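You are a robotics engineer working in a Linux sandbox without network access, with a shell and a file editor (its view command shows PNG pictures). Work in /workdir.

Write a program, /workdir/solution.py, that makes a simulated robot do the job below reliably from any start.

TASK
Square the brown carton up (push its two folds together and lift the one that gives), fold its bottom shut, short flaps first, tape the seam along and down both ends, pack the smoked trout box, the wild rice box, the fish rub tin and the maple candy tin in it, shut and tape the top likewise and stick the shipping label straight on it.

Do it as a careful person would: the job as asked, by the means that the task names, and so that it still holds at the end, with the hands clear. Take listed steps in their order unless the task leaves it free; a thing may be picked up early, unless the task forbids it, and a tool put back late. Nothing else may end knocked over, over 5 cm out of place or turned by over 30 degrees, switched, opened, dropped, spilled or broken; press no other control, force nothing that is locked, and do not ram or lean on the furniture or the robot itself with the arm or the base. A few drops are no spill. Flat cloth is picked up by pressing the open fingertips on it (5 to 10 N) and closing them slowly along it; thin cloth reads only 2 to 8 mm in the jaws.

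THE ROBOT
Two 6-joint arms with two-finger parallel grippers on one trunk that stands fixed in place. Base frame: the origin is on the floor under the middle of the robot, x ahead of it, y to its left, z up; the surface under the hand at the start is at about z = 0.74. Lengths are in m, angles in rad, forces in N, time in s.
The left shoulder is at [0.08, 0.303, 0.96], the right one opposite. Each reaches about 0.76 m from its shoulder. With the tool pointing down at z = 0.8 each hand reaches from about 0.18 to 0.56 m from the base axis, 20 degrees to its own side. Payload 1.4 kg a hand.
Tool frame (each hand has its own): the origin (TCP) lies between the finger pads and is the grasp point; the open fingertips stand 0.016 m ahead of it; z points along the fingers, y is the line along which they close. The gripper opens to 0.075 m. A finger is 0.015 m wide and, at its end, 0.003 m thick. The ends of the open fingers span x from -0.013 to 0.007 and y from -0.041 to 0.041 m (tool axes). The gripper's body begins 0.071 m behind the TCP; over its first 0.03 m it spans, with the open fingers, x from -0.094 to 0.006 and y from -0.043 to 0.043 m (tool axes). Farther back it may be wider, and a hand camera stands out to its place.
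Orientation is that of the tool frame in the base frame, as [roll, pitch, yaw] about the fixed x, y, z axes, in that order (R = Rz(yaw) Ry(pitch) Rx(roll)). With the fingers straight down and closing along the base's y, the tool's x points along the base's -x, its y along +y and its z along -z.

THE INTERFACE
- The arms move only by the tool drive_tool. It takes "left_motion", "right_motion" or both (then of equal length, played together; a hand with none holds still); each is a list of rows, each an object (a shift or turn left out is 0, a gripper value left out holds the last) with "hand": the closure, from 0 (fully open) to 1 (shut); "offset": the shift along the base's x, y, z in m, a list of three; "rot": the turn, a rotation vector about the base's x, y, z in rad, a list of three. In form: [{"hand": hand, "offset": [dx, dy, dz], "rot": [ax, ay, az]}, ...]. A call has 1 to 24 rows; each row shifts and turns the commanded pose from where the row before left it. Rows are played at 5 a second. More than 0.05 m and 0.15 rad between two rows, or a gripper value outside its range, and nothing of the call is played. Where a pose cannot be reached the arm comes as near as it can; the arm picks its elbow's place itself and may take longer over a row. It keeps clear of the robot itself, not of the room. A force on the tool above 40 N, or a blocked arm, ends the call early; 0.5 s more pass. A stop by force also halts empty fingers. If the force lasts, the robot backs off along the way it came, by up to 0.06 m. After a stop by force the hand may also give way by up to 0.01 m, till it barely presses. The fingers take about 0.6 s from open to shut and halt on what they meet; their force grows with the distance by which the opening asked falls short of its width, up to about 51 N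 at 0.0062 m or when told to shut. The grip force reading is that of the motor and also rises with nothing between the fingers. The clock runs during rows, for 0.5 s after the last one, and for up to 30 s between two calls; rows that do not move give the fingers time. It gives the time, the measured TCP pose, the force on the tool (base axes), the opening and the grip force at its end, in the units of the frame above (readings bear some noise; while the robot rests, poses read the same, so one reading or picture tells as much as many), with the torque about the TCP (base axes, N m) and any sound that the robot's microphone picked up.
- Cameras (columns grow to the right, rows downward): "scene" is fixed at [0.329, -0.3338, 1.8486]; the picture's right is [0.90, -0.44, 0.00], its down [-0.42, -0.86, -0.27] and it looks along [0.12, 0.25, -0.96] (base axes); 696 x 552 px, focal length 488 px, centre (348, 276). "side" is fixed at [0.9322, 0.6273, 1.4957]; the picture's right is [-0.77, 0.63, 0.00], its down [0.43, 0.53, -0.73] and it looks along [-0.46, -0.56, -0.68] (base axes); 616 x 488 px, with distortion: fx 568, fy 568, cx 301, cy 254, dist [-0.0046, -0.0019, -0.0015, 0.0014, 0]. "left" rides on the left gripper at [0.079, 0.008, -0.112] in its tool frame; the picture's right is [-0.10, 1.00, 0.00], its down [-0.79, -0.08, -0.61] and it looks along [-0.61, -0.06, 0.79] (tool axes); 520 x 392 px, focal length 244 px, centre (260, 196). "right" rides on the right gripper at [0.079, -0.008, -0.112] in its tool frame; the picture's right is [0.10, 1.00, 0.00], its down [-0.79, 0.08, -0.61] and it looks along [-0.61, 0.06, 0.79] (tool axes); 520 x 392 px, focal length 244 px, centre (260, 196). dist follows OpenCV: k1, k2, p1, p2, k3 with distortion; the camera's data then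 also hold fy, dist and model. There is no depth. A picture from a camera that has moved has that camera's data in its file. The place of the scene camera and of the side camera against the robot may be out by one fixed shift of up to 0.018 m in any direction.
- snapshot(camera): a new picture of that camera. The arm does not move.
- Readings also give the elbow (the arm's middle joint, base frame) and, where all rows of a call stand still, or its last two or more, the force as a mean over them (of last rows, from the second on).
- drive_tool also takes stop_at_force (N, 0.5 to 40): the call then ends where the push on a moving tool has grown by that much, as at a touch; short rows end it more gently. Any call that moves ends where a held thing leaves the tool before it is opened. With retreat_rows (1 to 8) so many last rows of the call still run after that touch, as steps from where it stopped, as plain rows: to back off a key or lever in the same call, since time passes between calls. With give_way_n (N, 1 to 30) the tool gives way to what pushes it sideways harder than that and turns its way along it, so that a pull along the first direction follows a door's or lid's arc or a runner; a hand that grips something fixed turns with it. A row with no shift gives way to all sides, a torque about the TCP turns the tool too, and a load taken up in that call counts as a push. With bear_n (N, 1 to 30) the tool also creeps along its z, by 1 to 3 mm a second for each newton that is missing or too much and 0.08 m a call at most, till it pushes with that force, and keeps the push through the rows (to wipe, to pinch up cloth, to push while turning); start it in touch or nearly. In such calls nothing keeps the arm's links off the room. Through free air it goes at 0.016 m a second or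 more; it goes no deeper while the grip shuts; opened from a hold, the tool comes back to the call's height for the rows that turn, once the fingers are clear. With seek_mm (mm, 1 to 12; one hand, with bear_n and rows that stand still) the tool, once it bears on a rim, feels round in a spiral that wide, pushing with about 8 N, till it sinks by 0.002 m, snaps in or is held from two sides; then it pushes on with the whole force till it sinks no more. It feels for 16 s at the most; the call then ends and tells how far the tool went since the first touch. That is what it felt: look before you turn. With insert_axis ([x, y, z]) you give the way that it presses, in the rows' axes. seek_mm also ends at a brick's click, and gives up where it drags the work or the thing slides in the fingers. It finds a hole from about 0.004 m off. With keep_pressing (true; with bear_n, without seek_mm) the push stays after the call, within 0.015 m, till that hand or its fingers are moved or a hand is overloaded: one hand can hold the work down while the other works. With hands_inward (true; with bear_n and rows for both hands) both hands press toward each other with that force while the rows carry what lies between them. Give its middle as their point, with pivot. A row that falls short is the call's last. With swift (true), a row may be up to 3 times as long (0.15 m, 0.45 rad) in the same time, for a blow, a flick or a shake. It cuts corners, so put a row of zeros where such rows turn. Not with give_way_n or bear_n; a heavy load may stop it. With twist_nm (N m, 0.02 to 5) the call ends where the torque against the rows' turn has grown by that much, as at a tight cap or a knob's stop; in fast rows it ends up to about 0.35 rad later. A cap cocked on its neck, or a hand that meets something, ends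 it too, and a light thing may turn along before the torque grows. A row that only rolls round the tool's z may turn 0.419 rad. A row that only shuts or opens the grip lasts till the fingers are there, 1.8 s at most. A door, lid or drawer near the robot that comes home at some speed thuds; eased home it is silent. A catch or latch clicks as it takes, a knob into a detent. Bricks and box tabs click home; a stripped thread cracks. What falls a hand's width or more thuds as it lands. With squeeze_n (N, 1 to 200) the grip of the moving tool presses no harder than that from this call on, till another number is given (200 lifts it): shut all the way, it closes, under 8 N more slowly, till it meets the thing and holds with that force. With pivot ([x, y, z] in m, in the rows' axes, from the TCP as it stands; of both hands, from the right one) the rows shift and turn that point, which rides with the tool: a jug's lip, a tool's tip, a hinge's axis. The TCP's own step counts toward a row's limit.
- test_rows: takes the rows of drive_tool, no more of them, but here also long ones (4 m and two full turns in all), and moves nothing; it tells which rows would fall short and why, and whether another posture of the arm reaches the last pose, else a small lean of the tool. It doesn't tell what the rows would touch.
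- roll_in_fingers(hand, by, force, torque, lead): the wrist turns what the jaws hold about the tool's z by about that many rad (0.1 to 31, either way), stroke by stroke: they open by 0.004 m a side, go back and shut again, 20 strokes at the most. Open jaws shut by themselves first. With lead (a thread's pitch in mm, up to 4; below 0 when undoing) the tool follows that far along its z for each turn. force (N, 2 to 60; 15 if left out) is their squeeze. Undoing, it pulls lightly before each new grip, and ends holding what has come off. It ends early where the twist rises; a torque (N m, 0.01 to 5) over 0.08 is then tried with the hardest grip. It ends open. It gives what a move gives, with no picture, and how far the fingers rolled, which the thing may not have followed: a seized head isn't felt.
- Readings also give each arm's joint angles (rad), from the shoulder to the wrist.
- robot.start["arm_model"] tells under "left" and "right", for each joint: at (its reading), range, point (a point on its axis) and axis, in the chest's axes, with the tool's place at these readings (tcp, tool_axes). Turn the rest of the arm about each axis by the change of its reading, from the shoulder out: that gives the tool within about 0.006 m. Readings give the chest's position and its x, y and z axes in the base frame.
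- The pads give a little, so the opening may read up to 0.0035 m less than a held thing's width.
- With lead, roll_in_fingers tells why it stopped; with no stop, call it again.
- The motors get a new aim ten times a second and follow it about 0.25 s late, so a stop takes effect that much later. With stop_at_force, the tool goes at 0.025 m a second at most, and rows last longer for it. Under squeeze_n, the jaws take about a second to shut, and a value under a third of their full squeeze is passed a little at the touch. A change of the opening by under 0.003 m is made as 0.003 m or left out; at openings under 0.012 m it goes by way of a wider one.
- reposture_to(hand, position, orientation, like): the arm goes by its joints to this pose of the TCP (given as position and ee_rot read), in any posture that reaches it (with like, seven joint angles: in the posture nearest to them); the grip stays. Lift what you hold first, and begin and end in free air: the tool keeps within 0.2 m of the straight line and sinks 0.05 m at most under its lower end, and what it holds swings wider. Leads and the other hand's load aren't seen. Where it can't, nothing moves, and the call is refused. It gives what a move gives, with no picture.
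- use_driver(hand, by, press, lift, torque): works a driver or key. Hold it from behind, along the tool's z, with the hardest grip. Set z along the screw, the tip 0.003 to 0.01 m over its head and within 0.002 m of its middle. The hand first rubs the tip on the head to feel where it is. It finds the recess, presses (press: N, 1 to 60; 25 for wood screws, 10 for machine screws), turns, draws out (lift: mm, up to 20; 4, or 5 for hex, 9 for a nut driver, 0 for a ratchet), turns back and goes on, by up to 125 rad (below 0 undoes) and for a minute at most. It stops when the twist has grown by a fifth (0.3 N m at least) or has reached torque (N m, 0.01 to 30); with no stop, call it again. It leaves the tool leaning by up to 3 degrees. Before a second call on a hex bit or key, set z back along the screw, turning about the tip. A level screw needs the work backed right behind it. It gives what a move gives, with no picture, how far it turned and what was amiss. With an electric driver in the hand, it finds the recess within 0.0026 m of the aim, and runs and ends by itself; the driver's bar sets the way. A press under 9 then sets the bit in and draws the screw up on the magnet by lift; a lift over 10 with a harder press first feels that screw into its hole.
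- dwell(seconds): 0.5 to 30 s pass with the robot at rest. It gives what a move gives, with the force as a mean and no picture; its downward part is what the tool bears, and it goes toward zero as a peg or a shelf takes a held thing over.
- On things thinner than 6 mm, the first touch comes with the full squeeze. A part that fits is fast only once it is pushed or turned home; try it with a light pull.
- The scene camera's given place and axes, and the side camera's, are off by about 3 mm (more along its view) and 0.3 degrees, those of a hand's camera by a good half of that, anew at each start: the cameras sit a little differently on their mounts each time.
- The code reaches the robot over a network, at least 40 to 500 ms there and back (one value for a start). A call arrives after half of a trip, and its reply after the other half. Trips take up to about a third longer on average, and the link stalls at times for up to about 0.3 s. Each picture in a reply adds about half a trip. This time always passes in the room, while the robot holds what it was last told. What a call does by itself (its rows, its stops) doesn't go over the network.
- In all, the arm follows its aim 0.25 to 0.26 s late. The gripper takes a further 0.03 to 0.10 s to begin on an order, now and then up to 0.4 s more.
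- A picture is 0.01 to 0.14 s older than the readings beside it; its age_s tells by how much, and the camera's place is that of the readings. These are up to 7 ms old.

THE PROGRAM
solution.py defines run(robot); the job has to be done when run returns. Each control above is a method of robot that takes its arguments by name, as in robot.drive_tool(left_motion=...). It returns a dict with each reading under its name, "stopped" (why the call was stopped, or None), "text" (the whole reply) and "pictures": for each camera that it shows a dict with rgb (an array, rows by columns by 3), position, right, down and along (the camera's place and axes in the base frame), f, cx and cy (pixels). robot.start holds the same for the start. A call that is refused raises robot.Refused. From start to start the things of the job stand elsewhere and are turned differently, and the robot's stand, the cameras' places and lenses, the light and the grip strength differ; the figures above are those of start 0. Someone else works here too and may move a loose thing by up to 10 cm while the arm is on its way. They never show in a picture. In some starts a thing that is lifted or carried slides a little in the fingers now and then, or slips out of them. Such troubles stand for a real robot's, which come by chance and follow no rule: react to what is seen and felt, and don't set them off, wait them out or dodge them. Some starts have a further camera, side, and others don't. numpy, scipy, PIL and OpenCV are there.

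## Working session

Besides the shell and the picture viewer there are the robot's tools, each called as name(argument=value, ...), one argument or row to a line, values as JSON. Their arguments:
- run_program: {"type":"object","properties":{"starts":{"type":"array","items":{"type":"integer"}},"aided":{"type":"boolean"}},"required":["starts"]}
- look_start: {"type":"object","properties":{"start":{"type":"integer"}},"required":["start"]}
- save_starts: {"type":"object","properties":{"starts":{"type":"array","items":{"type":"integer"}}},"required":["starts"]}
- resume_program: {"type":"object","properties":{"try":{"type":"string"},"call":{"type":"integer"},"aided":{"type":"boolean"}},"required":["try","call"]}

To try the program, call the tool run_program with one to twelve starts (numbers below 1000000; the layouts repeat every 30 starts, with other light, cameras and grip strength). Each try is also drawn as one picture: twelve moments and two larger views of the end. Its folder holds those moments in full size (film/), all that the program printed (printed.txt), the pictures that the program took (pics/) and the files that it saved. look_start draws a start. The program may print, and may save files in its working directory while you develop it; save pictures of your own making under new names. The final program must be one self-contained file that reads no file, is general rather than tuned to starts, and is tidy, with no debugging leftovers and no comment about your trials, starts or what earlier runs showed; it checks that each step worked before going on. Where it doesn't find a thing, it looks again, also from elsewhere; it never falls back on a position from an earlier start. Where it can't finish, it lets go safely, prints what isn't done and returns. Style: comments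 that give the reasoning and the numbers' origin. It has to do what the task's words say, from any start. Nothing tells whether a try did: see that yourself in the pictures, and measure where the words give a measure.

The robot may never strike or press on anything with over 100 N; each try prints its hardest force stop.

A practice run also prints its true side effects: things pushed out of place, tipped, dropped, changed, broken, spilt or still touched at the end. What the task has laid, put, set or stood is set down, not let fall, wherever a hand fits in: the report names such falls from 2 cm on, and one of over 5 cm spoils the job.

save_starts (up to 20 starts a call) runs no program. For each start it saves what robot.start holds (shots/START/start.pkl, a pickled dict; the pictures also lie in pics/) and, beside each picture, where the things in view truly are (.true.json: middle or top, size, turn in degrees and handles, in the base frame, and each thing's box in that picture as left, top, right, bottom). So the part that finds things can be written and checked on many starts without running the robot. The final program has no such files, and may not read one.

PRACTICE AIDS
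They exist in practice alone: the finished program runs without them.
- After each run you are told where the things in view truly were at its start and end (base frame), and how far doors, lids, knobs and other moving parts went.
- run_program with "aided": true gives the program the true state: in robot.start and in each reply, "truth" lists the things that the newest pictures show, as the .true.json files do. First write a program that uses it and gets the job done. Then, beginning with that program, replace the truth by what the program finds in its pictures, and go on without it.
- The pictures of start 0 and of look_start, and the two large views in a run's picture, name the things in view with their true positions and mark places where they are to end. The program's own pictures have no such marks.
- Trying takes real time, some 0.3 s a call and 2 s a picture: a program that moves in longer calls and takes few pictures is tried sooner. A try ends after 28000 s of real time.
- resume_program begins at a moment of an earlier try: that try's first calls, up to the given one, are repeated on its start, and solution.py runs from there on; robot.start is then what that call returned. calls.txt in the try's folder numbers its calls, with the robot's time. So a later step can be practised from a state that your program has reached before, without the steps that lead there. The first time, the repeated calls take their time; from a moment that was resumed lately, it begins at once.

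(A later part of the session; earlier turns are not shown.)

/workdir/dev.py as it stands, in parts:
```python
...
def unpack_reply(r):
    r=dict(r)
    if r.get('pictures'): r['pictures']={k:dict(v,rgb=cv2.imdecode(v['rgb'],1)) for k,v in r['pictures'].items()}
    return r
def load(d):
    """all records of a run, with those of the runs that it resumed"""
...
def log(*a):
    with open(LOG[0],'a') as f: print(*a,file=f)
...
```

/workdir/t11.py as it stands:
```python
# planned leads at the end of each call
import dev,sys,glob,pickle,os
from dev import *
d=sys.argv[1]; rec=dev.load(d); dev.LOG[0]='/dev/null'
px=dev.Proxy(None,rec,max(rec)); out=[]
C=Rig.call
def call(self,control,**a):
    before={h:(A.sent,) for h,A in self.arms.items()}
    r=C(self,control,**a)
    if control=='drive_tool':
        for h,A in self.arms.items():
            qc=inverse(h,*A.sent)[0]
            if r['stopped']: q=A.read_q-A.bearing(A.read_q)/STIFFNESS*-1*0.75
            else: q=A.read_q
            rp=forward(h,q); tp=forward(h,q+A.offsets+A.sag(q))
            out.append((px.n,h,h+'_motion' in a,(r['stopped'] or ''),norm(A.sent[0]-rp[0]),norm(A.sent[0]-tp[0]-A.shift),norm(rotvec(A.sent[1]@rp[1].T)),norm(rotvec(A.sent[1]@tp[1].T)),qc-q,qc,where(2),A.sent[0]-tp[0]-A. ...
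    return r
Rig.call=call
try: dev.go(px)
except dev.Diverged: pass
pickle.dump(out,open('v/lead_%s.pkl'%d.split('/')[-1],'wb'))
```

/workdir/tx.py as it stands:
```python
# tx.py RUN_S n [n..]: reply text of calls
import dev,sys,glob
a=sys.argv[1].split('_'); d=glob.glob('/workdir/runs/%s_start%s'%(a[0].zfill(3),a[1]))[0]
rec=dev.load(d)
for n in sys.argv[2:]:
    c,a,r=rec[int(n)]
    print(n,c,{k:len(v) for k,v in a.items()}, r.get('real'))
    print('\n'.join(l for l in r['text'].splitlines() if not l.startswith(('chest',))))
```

```bash
cd /workdir && ./lg 099_29 215 306 | cut -c1-175 | grep -v "share" | head -90
```

```text
215 = fit_carton (444,-105 h2.4 (5.62 54.2 94.7 93.1 3) 0.894) T c 444,-103,871 h2.8 t90 w92 B[94 94 5 51]
217 fold_near_flap:1697 R[0,1,2 r0] 
218 fold_near_flap:1698 R[6,1,2 r1] c 444,-104,871 h2.6 t90 w92 B[94 94 5 56] T[0 - - 2] 
219 fold_near_flap:1701 L[-6,7,-7 r2 w59.7] c 442,-104,871 h2.6 t90 w92 B[89 94 -1 55] 
220 press_over:1648 L[-3,8,-7 r2 w60.1] R[-1,1,-1 r0] c 441,-104,871 h1.0 t90 w92 B[89 94 7 61] 
221 press_over:1648 L[-2,8,-7 r2 w60.4] R[0,1,0 r0] D89 c 441,-103,871 h0.5 t90 w92 B[89 94 28 61] 
222 press_over:1648 L[-1,7,-13 r3 w60.1] R[-2,1,-1 r0] c 440,-103,871 h0.8 t90 w92 B[89 94 57 61] 
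223 press_over:1648 L[-6,7,-13 r2 w59.7] R[-2,1,-2 r1] c 440,-103,871 h0.5 t90 w92 B[89 94 82 61] 
224 press_over:1648 L[-7,6,8 r2 w59.4] D92 R[1,1,-1 r0] c 445,-103,871 h0.5 t90 w92 B[90 94 90 64] T[0 - - 2] 
225 press_over:1653 L[-7,6,8 r2 w59.4] D92 
226 press_over:1655 L[-4,7,-12 r2 w59.7] R[0,1,-1 r0] c 444,-103,871 h0.5 t90 w92 B[90 94 87 61] T[0 - - 2] 
227 press_over:1655 L[-3,6,-7 r2 w59.7] R[0,1,-2 r0] c 444,-103,871 h0.8 t90 w92 B[89 94 60 61] 
228 press_over:1655 L[-4,6,-10 r2 w59.7] R[0,1,-2 r0] c 444,-103,871 h0.8 t90 w92 B[89 94 51 61] 
229 fold_near_flap:1703 L[-4,6,-10 r2 w59.7] R[1,-1,-5 r1] c 443,-103,871 h0.5 t90 w92 B[89 94 51 51] 
== 5 tape its bottom (call 229, 413 s)
231 see_while_held:1614 R[0,-1,-2 r0] 
232 = fit_carton (443,-105 h-0.2 (55.2 57.3 95 94.2 3) 0.717) T c 443,-103,871 h0.5 t90 w92 B[89 94 51 51]
233 hold_seam:1719 L[-3,7,-12 r2 w59.7] 
236 hold_seam:1721 L[-5,2,8 r1 w56.8] D94 B[90 94 90 89] 
237 = fit_carton (441,-105 h0.9 () 0.791) T B[90 94 90 89]
238 = spot_gun None T -
239 find:921 R[1,0,-1 r0 w74.6] B[90 94 90 90] 
240 = spot_gun 360,-421 h117.0 right T -
241 find:923 R[-2,-1,2 r0 w74.6] 
242 = spot_gun None T -
243 find:921 R[0,-1,1 r0 w74.6] 
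244 = spot_gun 317,-310 h-69.8 right T -
245 find:923 R[-2,1,0 r0 w74.6] 
246 take_gun:1184 R[0,0,2 r0 w54.5] c 442,-103,871 h0.5 t90 w92 B[90 94 90 90] G 320,-307,769 y-70 t0 
247 = still_there True 
248 reach:394 R[0,1,0 r0 w54.5] B[90 94 90 90] 
249 take_gun:1187 R[-1,1,-1 r0 w21.8] B[90 94 90 90] G 318,-308,769 y-69 t0 
250 take_gun:1191 R[-3,1,-2 r1 w21.8] c 442,-103,871 h0.5 t90 w92 B[90 94 90 90] G 313,-307,909 y-69 t0 
251 set_down:1214 R[-2,1,-1 r1 w21.8] B[90 94 90 90] G 320,-308,800 y-69 t0 
254 set_down:1216 R[0,-1,0 r0 w21.8] B[90 94 90 90] G 323,-310,770 y-69 t0 
255 set_down:1217 R[0,-2,1 r0 w21.8] B[90 94 90 90] G 322,-310,769 y-69 t0 
256 set_down:1217 R[0,-2,1 r1 w54.8] 
257 set_down:1218 R[-2,0,0 r1 w54.8] c 442,-103,871 h0.5 t90 w92 B[90 94 90 90] G - 
258 move_gun:1229 R[1,3,-1 r0 w54.8] B[90 94 90 90] G - 
259 = spot_gun None T -
260 find:921 R[0,1,2 r1 w74.9] B[90 94 90 90] 
261 = spot_gun 365,-427 h117.4 right T -
262 find:923 R[-1,-1,0 r0 w74.9] 
263 = spot_gun None T -
264 find:921 R[0,2,2 r1 w74.9] 
265 = spot_gun 319,-314 h-69.0 right T -
266 find:923 R[-1,0,-1 r1 w74.9] 
267 take_gun:1184 R[0,-1,2 r0 w54.8] c 443,-104,871 h0.5 t90 w92 B[90 94 90 90] G 322,-310,769 y-69 t0 
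268 = still_there True 
269 reach:394 R[0,0,0 r0 w54.8] B[90 94 90 90] 
270 take_gun:1187 R[0,0,0 r0 w21.8] B[90 94 90 90] G 321,-311,769 y-69 t0 
271 take_gun:1191 R[-3,1,-3 r1 w21.8] c 443,-104,871 h0.5 t90 w92 B[90 94 90 90] G 314,-310,906 y-69 t1 
272 set_down:1214 R[-3,0,-2 r1 w21.8] B[90 94 90 90] G 319,-308,798 y-70 t0 
274 set_down:1216 R[2,-1,2 r1 w21.8] B[90 94 90 90] G 324,-307,769 y-69 t1 
275 set_down:1217 R[2,-1,2 r1 w21.8] B[90 94 90 90] G 324,-308,769 y-69 t1 
276 set_down:1217 R[2,-2,2 r1 w54.8] B[90 94 90 90] G 323,-307,769 y-69 t0 
277 set_down:1218 R[0,1,-2 r1 w54.8] c 443,-104,871 h0.5 t90 w92 B[90 94 90 90] G 323,-307,769 y-69 t0 
278 move_gun:1229 R[-2,2,0 r0 w54.8] B[90 94 90 90] G - 
279 = spot_gun None T -
280 find:921 R[2,0,3 r1 w74.9] B[90 94 90 90] 
281 = spot_gun 367,-429 h117.0 right T -
282 find:923 R[1,1,0 r1 w74.9] 
283 = spot_gun None T -
284 find:921 R[2,2,-1 r1 w74.9] 
285 = spot_gun 320,-311 h-69.4 right T -
286 find:923 R[1,1,-2 r1 w74.9] 
287 take_gun:1184 R[2,0,1 r0 w54.8] c 443,-104,871 h0.5 t90 w92 B[90 94 90 90] G 323,-307,769 y-69 t0 
289 = still_there True 
290 reach:394 R[-1,0,0 r0 w54.8] B[90 94 90 90] 
291 take_gun:1187 R[-1,0,-1 r0 w21.8] B[90 94 90 90] G 321,-308,769 y-69 t0 
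292 take_gun:1191 R[-4,1,-3 r1 w21.8] c 443,-104,871 h0.5 t90 w92 B[90 94 90 90] G 315,-308,908 y-68 t1 
293 set_down:1214 R[-3,1,0 r0 w21.8] B[90 94 90 90] G 319,-307,801 y-70 t0 
295 set_down:1216 R[-1,0,0 r1 w21.8] B[90 94 90 90] G 322,-309,769 y-69 t0 
296 set_down:1217 R[0,-1,1 r1 w21.8] 
297 set_down:1217 R[0,-1,1 r1 w54.8] 
298 set_down:1218 R[1,0,0 r1 w54.8] c 443,-104,871 h0.5 t90 w92 B[90 94 90 90] G - 
299 move_gun:1229 R[1,0,-2 r0 w54.8] B[90 94 90 90] G - 
300 = spot_gun None T -
301 find:921 R[0,2,2 r1 w74.9] B[90 94 90 90] 
302 = spot_gun 364,-428 h117.0 right T -
303 find:923 R[-1,1,0 r0 w74.9] 
305 lay_tape:1854 L[-5,7,-7 r2] B[88 - - -] G 322,-309,769 y-69 t0 
== 305 FAILED the tape gun could not be laid in its place @tape_bottom:1938 tape_seam:1924 use_gun:1882 lay_tape:1834 fetch_gun:1793 take_gun:1177 move_gun:1233
```

```bash
cd /workdir && ./lg 099_12 222 238 | cut -c1-175 | grep -v "share" ; ./py tx.py 099_12 237 | cut -c1-200 | grep -v chest; echo; grep -n "lay_tape:18[34]" runs/099_start23/log.txt | head -12 | cut -c1-170; ./lg 099_17 540 556 | cut -c1-175 | grep -v share
```

```text
223 = still_there True 
224 reach:394 R[1,-1,-1 r1 w54.6] B[90 95 90 90] T[0 - - 2] 
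227 take_gun:1187 R[1,-1,1 r1 w21.7] B[90 95 90 90] T[0 - - 2] G 262,-265,769 y-79 t1 
228 take_gun:1191 R[0,-1,0 r1 w21.7] B[90 95 90 90] T[0 - - 2] G 258,-266,909 y-79 t0 
230 fetch_gun:1795 R[1,-1,-13 r3 w21.7] B[90 95 90 90] T[0 - - 2] G 433,-347,1115 y-94 t89 
231 = gun_seat ((0.00101 -0 -0.00632) -2.64) T h -59,-2,-8 tilt -1.5
232 lay_tape:1835 R[0,-2,-13 r3 w21.7] c 446,-108,871 h-2.8 t90 w92 B[90 95 90 90] G 434,-310,1098 y95 t90 
233 lay_tape:1837 R[0,-2,-11 r2 w21.7] c 446,-108,871 h-2.8 t90 w92 B[90 95 90 90] G 451,-303,1094 y127 t87 
235 lay_tape:1839 R[0,-1,-5 r1 w21.7] c 446,-108,871 h-2.8 t90 w92 B[90 95 90 90] G 450,-279,1101 y118 t88 
236 lay_tape:1843 R[0,0,-4 r1 w21.7] c 446,-108,871 h-2.8 t90 w92 B[90 95 90 90] G 449,-279,1102 y115 t88 
237 lay_tape:1844 L[0,0,0 r0 w57.3] R[0,0,0 r0 w21.7] c 448,-110,871 h-2.8 t90 w92 B[90 95 83 83] G 450,-282,1072 y171 t82 
238 lay_tape:1854 L[-3,4,-11 r2] B[88 95 53 53] G 450,-279,1071 y162 t82 
237 drive_tool {'left_motion': 6, 'right_motion': 6} 237
time: 496.6
left_position: [0.4532, -0.0353, 0.9439]
left_ee_rot: [-3.13, 0.691, 1.527]
left_contact_force: [0.0, 1.2, 4.5]
left_wrist_torque: [-0.02, -0.04, -0.04]
left_grip_width: 0.0573
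left_grasp_force: 1.9
left_joint angles: [0.583, 0.737, 0.0, 1.025, 0.99, 0.984, -0.916]
left_elbow: [0.2251, 0.1909, 1.1561]
right_position: [0.4322, -0.2767, 1.0384]
right_ee_rot: [2.485, 1.497, 2.473]
right_contact_force: [0.4, -0.1, -2.4]
right_wrist_torque: [0.04, -0.09, -0.04]
right_grip_width: 0.0217
right_grasp_force: 56.7
right_joint angles: [0.112, -0.45, 0.0, 2.674, -0.595, 1.693, 0.051]
right_elbow: [-0.034, -0.3099, 1.1981]
left joints allow a turn about the tool's z of: [1.047, -2.967]
right joints allow a turn about the tool's z of: [1.92, -2.094]
stops so far: 1
stopped in row 6 (right hand): the arm was blocked; the commanded pose is now the measured one

243:245 457s lay_tape:1835 R[-2,2,-16 r3 w21.8] c 438,-112,871 h-1.3 t90 w92 B[90 94 90 90] G 436,-309,1092 y105 t89 
244:246 458s lay_tape:1837 R[-1,3,-12 r2 w21.8] c 438,-112,871 h-1.3 t90 w92 B[90 94 90 90] G 442,-301,1096 y117 t88 
245:247 460s lay_tape:1838* R[-2,-3,-5 r1 w21.8]  B[90 94 90 90] G 439,-304,1103 y87 t90 
246:248 461s lay_tape:1838* R[-1,0,-1 r0 w21.8]  B[90 94 90 90] G 440,-303,1107 y73 t91 
247:249 463s lay_tape:1839 R[0,-1,-5 r1 w21.8] c 438,-112,871 h-1.3 t90 w92 B[90 94 90 90] G 442,-282,1103 y86 t90 
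248:250 464s lay_tape:1843 R[0,0,-5 r1 w21.8] c 438,-112,871 h-1.3 t90 w92 B[90 94 90 90] G 442,-282,1104 y86 t90 
249:251 466s lay_tape:1844 L[0,0,0 r0 w57.5] R[0,0,0 r0 w21.8] c 440,-115,871 h-1.5 t90 w92 B[90 94 83 81] G 443,-282,1071 y175 t83 
287:293 555s lay_tape:1835 R[1,-1,-6 r1 w21.8]  B[90 94 90 90] G 446,-306,1103 y75 t91 
288:294 556s lay_tape:1837 R[0,0,-7 r1 w21.8] c 444,-107,871 h0.5 t90 w90 B[90 94 90 90] G 460,-298,1100 y118 t89 
289:295 558s lay_tape:1838* R[-2,2,0 r1 w21.8]  B[90 94 90 90] G 457,-295,1108 y107 t89 
290:296 559s lay_tape:1838* R[-1,-3,-1 r1 w21.8]  B[90 94 90 90] G 458,-299,1106 y104 t89 
291:297 561s lay_tape:1839 R[1,0,0 r0 w21.8] c 444,-107,871 h0.5 t90 w90 B[90 94 90 90] G 460,-276,1107 y100 t90 
540 take_gun:1184 R[-3,2,1 r0 w55.2] T[90 94 90 90] G 274,-280,769 y-65 t0 
542 = still_there True 
543 reach:394 R[-2,1,-1 r0 w55.2] T[90 94 90 90] 
545 take_gun:1187 R[-1,-1,0 r1 w22.0] T[90 94 90 90] G 272,-281,769 y-65 t0 
546 take_gun:1191 R[-5,0,0 r1 w22.0] T[90 94 90 90] G 267,-281,899 y-67 t22 
548 fetch_gun:1795 R[-5,1,-13 r3 w22.0] T[90 94 90 90] G 453,-342,1116 y-86 t90 
549 = gun_seat ((0.00219 0 -0.00445) -1.75) T h -60,-2,-8 tilt -2.5
550 lay_tape:1835 R[3,0,41 r8 w22.0] T[90 94 90 90] G 463,-298,983 y82 t91 
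551 lay_tape:1837 R[4,-1,46 r9 w22.0] T[90 94 90 90] G 475,-290,983 y92 t90 
554 lay_tape:1839 R[7,-5,46 r10 w21.8] T[90 94 90 90] G 476,-275,985 y80 t91 
555 lay_tape:1843 R[6,-5,47 r10 w21.8] T[90 94 90 90] G 476,-274,985 y78 t91 
556 lay_tape:1844 L[-5,0,7 r1 w57.0] D95 R[5,11,50 r11 w22.2] T[90 94 90 90] G 475,-260,988 y-41 t91 heard: rip
```

```bash
cd /workdir && cat views.py; ls runs/099_start29/pics | tail -25 | tr '\n' ' '; sed -n 76,246p parts/40_vision*
```

```text
# views.py RUN[_S] pattern: replay with the recorded replies (no comparison) is not possible after changes, so rebuild calibrated views from the log's calibration
import dev,sys,glob,re,pickle,os
from sol import *
import sol
def calibrated(d):
    """a Rig with the run's calibration, and the records"""
    rec=dev.load(d); px=dev.Proxy(None,rec,max(rec)); rig=Rig(px)
    def adj(views):
        key='/workdir/v/adj_%x.pkl'%int(sum(int(v.rgb[::7,::7].sum())*(i+1) for i,v in enumerate(views))); return pickle.load(open(key,'rb'))
    sol.adjust=adj; dev.TOL[0]=1; calibrate(rig); return rig,rec
def view_at(rig,rec,n):
    m=max(k for k in rec if k<=n and 'left_position' in rec[k][2])
    for a in rig.arms.values(): a.update(rec[m][2])
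    cam=rec[n][1]['camera']; v=View(dev.unpack_reply(rec[n][2])['pictures'][cam],rig.arms.get(cam))
    return v.corrected(rig.mounts[cam],rig.arms.get(cam))
def truth_at(rec,n): return {t['name'].replace('brown carton ',''):t for t in rec[n][2].get('truth',[])}
def step_call(d,k):
    m=re.search(r'^== %d .*call (\d+)'%k,open(d+'/log.txt').read(),re.M); return int(m.group(1)) if m else None
def next_snap(rec,n,cam='scene'): return min(k for k in rec if k>n and rec[k][0]=='snapshot' and rec[k][1]['camera']==cam)
293_right.png 295_scene.json 295_scene.png 297_right.json 297_right.png 300_right.json 300_right.png 311_scene.json 311_scene.png 313_right.json 313_right.png 315_scene.json 315_scene.png 317_right.json 317_right.png 321_right.json 321_right.png 332_scene.json 332_scene.png 334_right.json 334_right.png 338_scene.json 338_scene.png 339_side.json 339_side.png def shape_of(good):
    """A shape is a list of convex solids, each given by its corners."""
    if is_tin(good):
        return [drum(good.width / 2, 0, good.height)]
    return [block(good.length / 2, good.width / 2, 0, good.height)]


GUN_SHAPE = [block(0.066, 0.012, 0.016, 0.042) + X * 0.005, drum(0.055, 0.005, 0.053) + ROLL]
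LABEL_SHAPE = [block(0.057, 0.038, LABEL_HEIGHT - TABLE, LABEL_HEIGHT - TABLE)]
FEEDER_PLAN = LABEL_SHAPE + [block(0.06, 0.062, 0, 0) + X * 0.026]
FLAT_SHAPE = [block(*FLAT_HALF, 0.001, 0.01)]


def placed(shape, x, y, heading):
    R = turn(Z, heading)
    return [solid @ R.T + (x, y, TABLE) for solid in shape]


def put(shape, place):
    return placed(shape, *place.p[:2], place.heading)


def outline(view, solids):
    """The solids' picture: a window of the view, and how much of each pixel in it they cover."""
    pixels = [np.clip(view.project(solid), -2000, 2000) for solid in solids]
    size = view.rgb.shape[1::-1]
    low = np.clip(np.vstack(pixels).min(0) - 1, 0, np.subtract(size, 1)).astype(int)
    high = np.clip(np.vstack(pixels).max(0) + 3, low + 1, size).astype(int)
    mask = np.zeros((high - low)[::-1], np.uint8)
    for corners in pixels:
        cv2.fillConvexPoly(mask, cv2.convexHull(((corners - low) * 16).astype(np.int32)), 255, cv2.LINE_AA, 4)
    return np.s_[low[1]:high[1], low[0]:high[0]], mask * np.float32(1 / 255)


def covered(view, image, solids):
    window, mask = outline(view, solids)
    return float((image[window] * mask).sum())


def share(view, image, solids):
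    """The mean of an image over the solids, counting what is outside the view as nothing."""
    whole = max(cv2.contourArea(cv2.convexHull(view.project(solid).astype(np.float32))) for solid in solids)
    return covered(view, image, solids) / max(outline(view, solids)[1].sum(), whole, 1)


def climb(score, start, steps, halvings=5):
    """Pattern search for a maximum, in ever smaller steps."""
    best, value = np.array(start, float), score(start)
    for size in 0.5 ** np.arange(halvings):
        for _ in range(30):
            before = value
            for step in np.vstack([np.diag(steps), -np.diag(steps)]) * size:
                trial = score(best + step)
                if trial > value:
                    best, value = best + step, trial
            if value == before:
                break
    return best, value


def fit_shape(view, evidence, shape, seed, headings):
    """The place near seed where the shape covers most evidence, tried from several headings."""
    evidence = cv2.GaussianBlur(evidence.astype(np.float32), (0, 0), 1.0)

    def score(pose):
        return covered(view, evidence, placed(shape, *pose))

    starts = sorted(((*seed(heading)[:2], heading) for heading in headings), key=score)[-2:]
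    (x, y, heading), _ = max((climb(score, start, (0.008, 0.008, 6)) for start in starts), key=lambda r: r[1])
    return Place(vec(x, y, TABLE), heading)


def blobs(view, mask, z, least, gap=0.012):
    """The middles at height z of a mask's patches on the table, largest first. least is in m2."""
    pixel = norm(view.p - view.on_plane(view.centre, z)) / view.f
    near = cv2.dilate(mask.astype(np.uint8), np.ones((int(gap / pixel) + 1,) * 2, np.uint8))
    count, labels = cv2.connectedComponents(near)
    points = view.on_plane(np.c_[columns, rows], z)
    inside = (np.abs(points[:, 0] - 0.5) < 0.33) & (np.abs(points[:, 1]) < 0.8)
    points, labels = points[inside], labels[rows, columns][inside]
    areas = np.bincount(labels, (np.linalg.norm(points - view.p, axis=1) / view.f) ** 2, count)
    return [points[labels == k].mean(0) for k in np.argsort(-areas) if areas[k] > least]


def spot_good(view, good, gun):
    colours = Colours(view)
    own = getattr(colours, good.colour)
    # The print and the lid's rim count a little; what belongs to other things counts against.
    evidence = np.where(own, 1, np.where(colours.table | colours.brown, -1, np.where(colours.dark, 0, 0.6)))
    shape = shape_of(good)
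    for middle in blobs(view, own, TABLE + good.height * 0.8, 0.0003)[:5]:
        place = fit_shape(view, evidence, shape, lambda _: middle, [0] if is_tin(good) else range(0, 180, 15))
        solids = put(shape, place)
        if (share(view, own, solids) > 0.15 and share(view, evidence, solids) > 0.5
                and not (good is MAPLE and belongs_to_gun(view, colours, place, gun))):
            return place
    return None


def belongs_to_gun(view, colours, place, gun):
    """The gun is as blue as the maple tin. But its hub lies in the roll, and its handle is longer."""
    tin, = shape_of(MAPLE)
    inner, outer = put([tin], place), put([tin * (1.7, 1.7, 1)], place)
    local = turn(Z, -gun.heading) @ (place.p - gun.p)
    return (norm(local - ROLL) < 0.06 or abs(local[0]) < 0.08 and abs(local[1]) < 0.025
            or share(view, colours.orange, outer) > 0.12
            or covered(view, colours.blue, outer) > 1.3 * covered(view, colours.blue, inner))


def spot_gun(view):
    """By the blue hub in its roll of tape, and the blue handle beside that."""
    colours = Colours(view)
    evidence = np.where(colours.orange | colours.blue, 1, np.where(colours.table, -1, np.where(colours.brown, 0, 0.3)))
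    for middle in blobs(view, colours.blue, TABLE + 0.055, 0.0008, gap=0.002)[:5]:
        if share(view, colours.tan, placed([drum(0.052, 0.053, 0.053)], *middle[:2], 0)) > 0.2:
            place = fit_shape(view, evidence, GUN_SHAPE, lambda h: middle - turn(Z, h) @ ROLL, range(-180, 180, 6))
            handle, roll = put(GUN_SHAPE, place)
            if (share(view, colours.blue, [handle]) > 0.15 and share(view, colours.table, [handle]) < 0.25
                    and share(view, colours.tan | colours.blue, [roll]) > 0.6):
                return place
    return None


def spot_label(view):
    """Its heading points along it away from the robot: the end that stands out is the near one."""
    colours = Colours(view)
    for middle in blobs(view, colours.white, LABEL_HEIGHT, 0.003, gap=0.004)[:6]:
        # Close the print, which is thinner than 12 mm.
        size = int(0.012 * view.f / norm(middle - view.p)) // 2 * 2 + 1
        paper = cv2.morphologyEx(colours.white.astype(np.uint8), cv2.MORPH_CLOSE, np.ones((size, size), np.uint8))
        place = fit_shape(view, paper * 2.0 - 1, LABEL_SHAPE, lambda _: middle, range(-90, 90, 15))
        inner, outer = (put([LABEL_SHAPE[0] * (k, k, 1)], place) for k in (1, 1.4))
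        # It is the one white patch of just its size that has the black feeder around it.
        if (share(view, paper, inner) > 0.85 and covered(view, paper, outer) < 1.12 * covered(view, paper, inner)
                and share(view, colours.dark, outer) > 0.12):
            return Place(place.p, wrap(place.heading, 180))
    return None


def table_in_view(view, colours):
    """The pixels that have the table behind them. The floor around it is as brown as the carton."""
    mask = np.zeros(colours.table.shape, np.uint8)
    patches, count = ndimage.label(colours.table)
    if count:
        sizes = np.bincount(patches[colours.table])
        rows, columns = np.nonzero(sizes[patches] > 0.05 * sizes.max())
        cv2.fillConvexPoly(mask, cv2.convexHull(np.c_[columns, rows].astype(np.int32)), 1)
    return mask > 0


def spot_flat(view):
    """The flat carton's middle, headed so that its short upper panel is on the left."""
    colours = Colours(view)
    card = colours.brown & table_in_view(view, colours)
    evidence = np.where(colours.table, -1, card)
    solid = cv2.erode(card.astype(np.uint8), np.ones((7, 7), np.uint8)) > 0
    for middle in blobs(view, solid, TABLE + 0.01, 0.02)[:2]:
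        place = fit_shape(view, evidence, FLAT_SHAPE, lambda _: middle, range(-90, 90, 10))
        if share(view, evidence, put(FLAT_SHAPE, place)) > 0.5:
            # The slots between the upper flaps are dark lines 0.03 m to the left of the middle.
            def slots(heading):
                grid = np.array([[(x, y, 0.01) for x in (-0.115, -0.1, -0.085, -0.07, 0.07, 0.085, 0.1, 0.115)]
                                 for y in np.arange(0.02, 0.041, 0.001)])
                lines = sample(colours.light, view.project(placed([grid], *place.p[:2], heading)[0]))
                return (lines - np.median(lines, 0)).mean(1).min()

            return Place(place.p, wrap(min((place.heading, place.heading + 180), key=slots)))
    return None
```

```bash
cd /workdir && for r in 099_start12 099_start23; do ./py t11.py runs/$r; done; cat > t12.py <<'E'
import pickle,glob,numpy as np,sys
np.set_printoptions(precision=3,suppress=True,linewidth=200)
for f,a,b in (('099_start12',230,238),('099_start23',244,252),('099_start23',296,316),('096_start12',277,283)):
    for r in pickle.load(open('v/lead_%s.pkl'%f,'rb')):
        if r[1]=='right' and a<=r[0]<=b: print(f[:3],f[9:],r[0],r[10][:14],r[3][:7],'pos %.3f %.3f rot %.3f %.3f'%r[4:8],r[8],r[9])
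    print([l for l in open('runs/%s/log.txt'%f) if 'adjust' in l][0].strip())
E
./py t12.py
```

```text
The strip is cut short, because an arm stopped (stopped in row 6 (right hand): the arm was blocked; the commanded pose is now the measured one).
The strip is cut short, because an arm stopped (stopped in row 6 (right hand): the arm was blocked; the commanded pose is now the measured one).
099 12 230 fetch_gun:1795  pos 0.036 0.067 rot 0.132 0.243 [ 0.005 -0.025 -0.009 -0.092 -0.007 -0.021] [-0.258 -0.568  1.07  -0.695  0.254 -0.532]
099 12 232 lay_tape:1835  pos 0.034 0.064 rot 0.117 0.231 [ 0.016 -0.023 -0.013 -0.081 -0.019 -0.007] [-0.025 -0.556  1.145 -0.776  0.021  0.068]
099 12 233 lay_tape:1837  pos 0.032 0.062 rot 0.111 0.225 [ 0.016 -0.022 -0.01  -0.079 -0.022 -0.004] [ 0.011 -0.479  1.089 -0.749 -0.012  0.07 ]
099 12 234 lay_tape:1838  pos 0.031 0.061 rot 0.111 0.226 [ 0.006 -0.017 -0.009 -0.085 -0.007 -0.006] [ 0.02  -0.496  1.089 -0.763 -0.023  0.046]
099 12 235 lay_tape:1839  pos 0.032 0.063 rot 0.116 0.231 [ 0.015 -0.02  -0.008 -0.088 -0.021 -0.002] [ 0.124 -0.481  1.084 -0.765 -0.126  0.067]
099 12 236 lay_tape:1843  pos 0.033 0.064 rot 0.122 0.240 [ 0.011 -0.019 -0.01  -0.086  0.009  0.02 ] [ 0.128 -0.482  1.083 -0.768 -0.108  0.089]
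099 12 237 lay_tape:1844 stopped pos 0.071 0.097 rot 0.325 0.432 [ 0.049 -0.019 -0.02  -0.131  0.146  0.182] [ 0.159 -0.483  1.065 -0.8    0.025  0.234]
099 12 238 lay_tape:1854  pos 0.032 0.059 rot 0.108 0.217 [-0.001 -0.015 -0.019 -0.073 -0.017 -0.023] [ 0.11  -0.464  1.085 -0.669 -0.121  0.052]
= adjust miss 0.29 scene 9,-12,3 [ 0.3  0.1 -0.4 -1.6 -1.  -0.7] [ 0.3  0.4  0.6  3.8 -2.3 -0.5]
099 23 245 lay_tape:1835  pos 0.037 0.065 rot 0.127 0.230 [ 0.003 -0.011 -0.02  -0.096 -0.012 -0.001] [-0.039 -0.579  1.149 -0.747  0.023  0.089]
099 23 246 lay_tape:1837  pos 0.033 0.061 rot 0.117 0.221 [-0.003 -0.014 -0.014 -0.089 -0.008 -0.002] [-0.    -0.56   1.118 -0.713 -0.014  0.09 ]
099 23 247 lay_tape:1838  pos 0.036 0.064 rot 0.123 0.225 [-0.004 -0.008 -0.022 -0.092 -0.008 -0.01 ] [-0.015 -0.57   1.115 -0.734 -0.014  0.068]
099 23 248 lay_tape:1838  pos 0.036 0.065 rot 0.119 0.224 [ 0.002 -0.008 -0.026 -0.086 -0.004 -0.001] [-0.001 -0.567  1.108 -0.74  -0.014  0.086]
099 23 249 lay_tape:1839  pos 0.037 0.066 rot 0.124 0.233 [ 0.004 -0.018 -0.023 -0.083 -0.004  0.004] [ 0.112 -0.556  1.105 -0.74  -0.127  0.089]
099 23 250 lay_tape:1843  pos 0.038 0.067 rot 0.136 0.247 [-0.001 -0.017 -0.02  -0.09   0.026  0.027] [ 0.116 -0.556  1.105 -0.744 -0.108  0.112]
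099 23 251 lay_tape:1844 stopped pos 0.073 0.098 rot 0.338 0.436 [ 0.042 -0.014 -0.027 -0.143  0.153  0.194] [ 0.148 -0.557  1.088 -0.771  0.033  0.267]
099 23 252 lay_tape:1854  pos 0.032 0.058 rot 0.107 0.211 [-0.001 -0.017 -0.018 -0.073 -0.01  -0.015] [ 0.106 -0.544  1.116 -0.628 -0.12   0.074]
= adjust miss 0.32 scene -7,1,-8 [-0.3  0.5  0.1 -2.6  1.7 -1.1] [ 0.6  0.7  0.2  3.4 -1.2 -1.7]
099 23 296 lay_tape:1838  pos 0.027 0.056 rot 0.101 0.206 [-0.002  0.002 -0.01  -0.092 -0.001  0.002] [-0.007 -0.458  1.059 -0.76   0.004  0.087]
099 23 297 lay_tape:1839  pos 0.025 0.054 rot 0.094 0.202 [ 0.001 -0.007 -0.006 -0.081 -0.004  0.003] [ 0.105 -0.451  1.056 -0.76  -0.098  0.091]
099 23 298 lay_tape:1843  pos 0.026 0.056 rot 0.098 0.208 [ 0.004 -0.008 -0.011 -0.071  0.017  0.022] [ 0.109 -0.451  1.056 -0.763 -0.079  0.114]
099 23 299 lay_tape:1844  pos 0.064 0.087 rot 0.317 0.403 [ 0.039 -0.014 -0.019 -0.089  0.17   0.201] [ 0.151 -0.45   1.043 -0.782  0.091  0.307]
099 23 300 lay_tape:1845  pos 0.026 0.055 rot 0.102 0.212 [ 0.004 -0.007 -0.005 -0.084  0.012  0.02 ] [ 0.109 -0.451  1.056 -0.763 -0.079  0.114]
099 23 301 lay_tape:1843  pos 0.026 0.055 rot 0.098 0.208 [ 0.007  0.002 -0.011 -0.084  0.012  0.019] [ 0.11  -0.477  1.013 -0.693 -0.079  0.114]
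099 23 302 lay_tape:1844  pos 0.065 0.089 rot 0.313 0.400 [ 0.041 -0.015 -0.024 -0.088  0.165  0.194] [ 0.15  -0.495  0.999 -0.697  0.087  0.302]
099 23 303 lay_tape:1845  pos 0.025 0.055 rot 0.097 0.207 [ 0.002 -0.002 -0.009 -0.08   0.017  0.019] [ 0.11  -0.477  1.013 -0.693 -0.079  0.114]
099 23 304 lay_tape:1843  pos 0.026 0.056 rot 0.100 0.210 [ 0.    -0.019 -0.001 -0.073  0.023  0.02 ] [ 0.11  -0.498  0.97  -0.628 -0.079  0.114]
099 23 305 lay_tape:1844  pos 0.064 0.088 rot 0.317 0.404 [ 0.035 -0.029 -0.011 -0.089  0.171  0.201] [ 0.15  -0.515  0.956 -0.631  0.087  0.302]
099 23 306 lay_tape:1845  pos 0.022 0.053 rot 0.094 0.204 [-0.001 -0.007 -0.    -0.078  0.022  0.024] [ 0.11  -0.498  0.97  -0.628 -0.079  0.114]
099 23 307 lay_tape:1843  pos 0.025 0.056 rot 0.098 0.209 [-0.001 -0.01  -0.007 -0.075  0.023  0.023] [ 0.11  -0.514  0.924 -0.565 -0.079  0.114]
099 23 308 lay_tape:1844  pos 0.064 0.089 rot 0.317 0.404 [ 0.032 -0.026 -0.018 -0.082  0.175  0.2  ] [ 0.151 -0.531  0.911 -0.569  0.087  0.302]
099 23 309 lay_tape:1845  pos 0.024 0.054 rot 0.097 0.208 [-0.004 -0.001 -0.007 -0.082  0.026  0.024] [ 0.11  -0.514  0.924 -0.565 -0.079  0.114]
099 23 310 lay_tape:1843  pos 0.023 0.053 rot 0.083 0.193 [-0.004  0.001 -0.015 -0.065  0.021  0.012] [ 0.11  -0.525  0.881 -0.511 -0.079  0.114]
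099 23 311 lay_tape:1844  pos 0.035 0.065 rot 0.116 0.221 [-0.008 -0.014 -0.019 -0.083  0.024  0.017] [ 0.151 -0.542  0.868 -0.514  0.087  0.303]
099 23 312 lay_tape:1845  pos 0.017 0.047 rot 0.064 0.170 [-0.01   0.004 -0.004 -0.063  0.005 -0.009] [ 0.11  -0.525  0.881 -0.511 -0.079  0.114]
099 23 313 lay_tape:1847  pos 0.027 0.058 rot 0.092 0.206 [-0.001 -0.01  -0.013 -0.07  -0.004 -0.006] [ 0.242 -0.515  0.808 -0.48  -0.216 -0.019]
099 23 314 lay_tape:1848  pos 0.019 0.048 rot 0.072 0.184 [-0.002 -0.    -0.008 -0.067 -0.002 -0.013] [ 0.374 -0.473  0.716 -0.376 -0.375 -0.148]
099 23 315 lay_tape:1849  pos 0.019 0.046 rot 0.071 0.187 [ 0.004 -0.004 -0.007 -0.063 -0.013 -0.01 ] [ 0.538 -0.388  0.682 -0.412 -0.543 -0.231]
099 23 316 lay_tape:1851  pos 0.035 0.024 rot 0.103 0.047 [-0.     0.028  0.026  0.057  0.004  0.02 ] [ 0.541 -0.349  0.753 -0.301 -0.529 -0.195]
= adjust miss 0.32 scene -7,1,-8 [-0.3  0.5  0.1 -2.6  1.7 -1.1] [ 0.6  0.7  0.2  3.4 -1.2 -1.7]
096 12 277 lay_tape:1819  pos 0.040 0.072 rot 0.131 0.250 [-0.006 -0.033 -0.018 -0.08   0.011  0.005] [-0.033 -0.383  1.025 -0.865  0.108  0.056]
096 12 278 lay_tape:1823  pos 0.040 0.071 rot 0.129 0.251 [-0.004 -0.033 -0.019 -0.075  0.028  0.02 ] [-0.029 -0.382  1.025 -0.863  0.127  0.079]
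096 12 279 lay_tape:1824  pos 0.057 0.078 rot 0.298 0.374 [ 0.035 -0.018 -0.007 -0.042  0.186  0.199] [ 0.015 -0.371  1.041 -0.799  0.298  0.272]
096 12 280 lay_tape:1825  pos 0.044 0.075 rot 0.144 0.265 [ 0.    -0.032 -0.02  -0.091  0.022  0.013] [-0.029 -0.382  1.025 -0.863  0.127  0.079]
096 12 281 lay_tape:1823  pos 0.050 0.081 rot 0.147 0.268 [-0.003 -0.035 -0.04  -0.071  0.025  0.013] [-0.028 -0.413  0.971 -0.795  0.126  0.079]
096 12 282 lay_tape:1824  pos 0.061 0.084 rot 0.302 0.384 [ 0.034 -0.02  -0.023 -0.047  0.189  0.198] [ 0.016 -0.402  0.986 -0.731  0.297  0.273]
096 12 283 lay_tape:1825 stopped pos 0.049 0.080 rot 0.164 0.286 [-0.003 -0.029 -0.024 -0.109  0.038  0.023] [-0.028 -0.413  0.971 -0.795  0.126  0.079]
= adjust miss 0.31 scene 8,-13,-2 [ 0.3  0.1 -0.3 -1.7 -1.1 -0.8] [ 0.2  0.7  0.7  3.6 -2.3 -0.4]
```

```bash
cd /workdir && cat > t15.py <<'E'
from views import *
d='runs/099_start29'; rec=dev.load(d)
ims=[dev.unpack_reply(rec[n][2])['pictures'][rec[n][1]['camera']]['rgb'] for n in (238,240,242,244)]
ims=[cv2.resize(i,(560,430)) for i in ims]
cv2.imwrite('v/m.png',np.vstack([np.hstack(ims[:2]),np.hstack(ims[2:])])[...,::-1])
E
./py t15.py
```

```text
(no output)
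```

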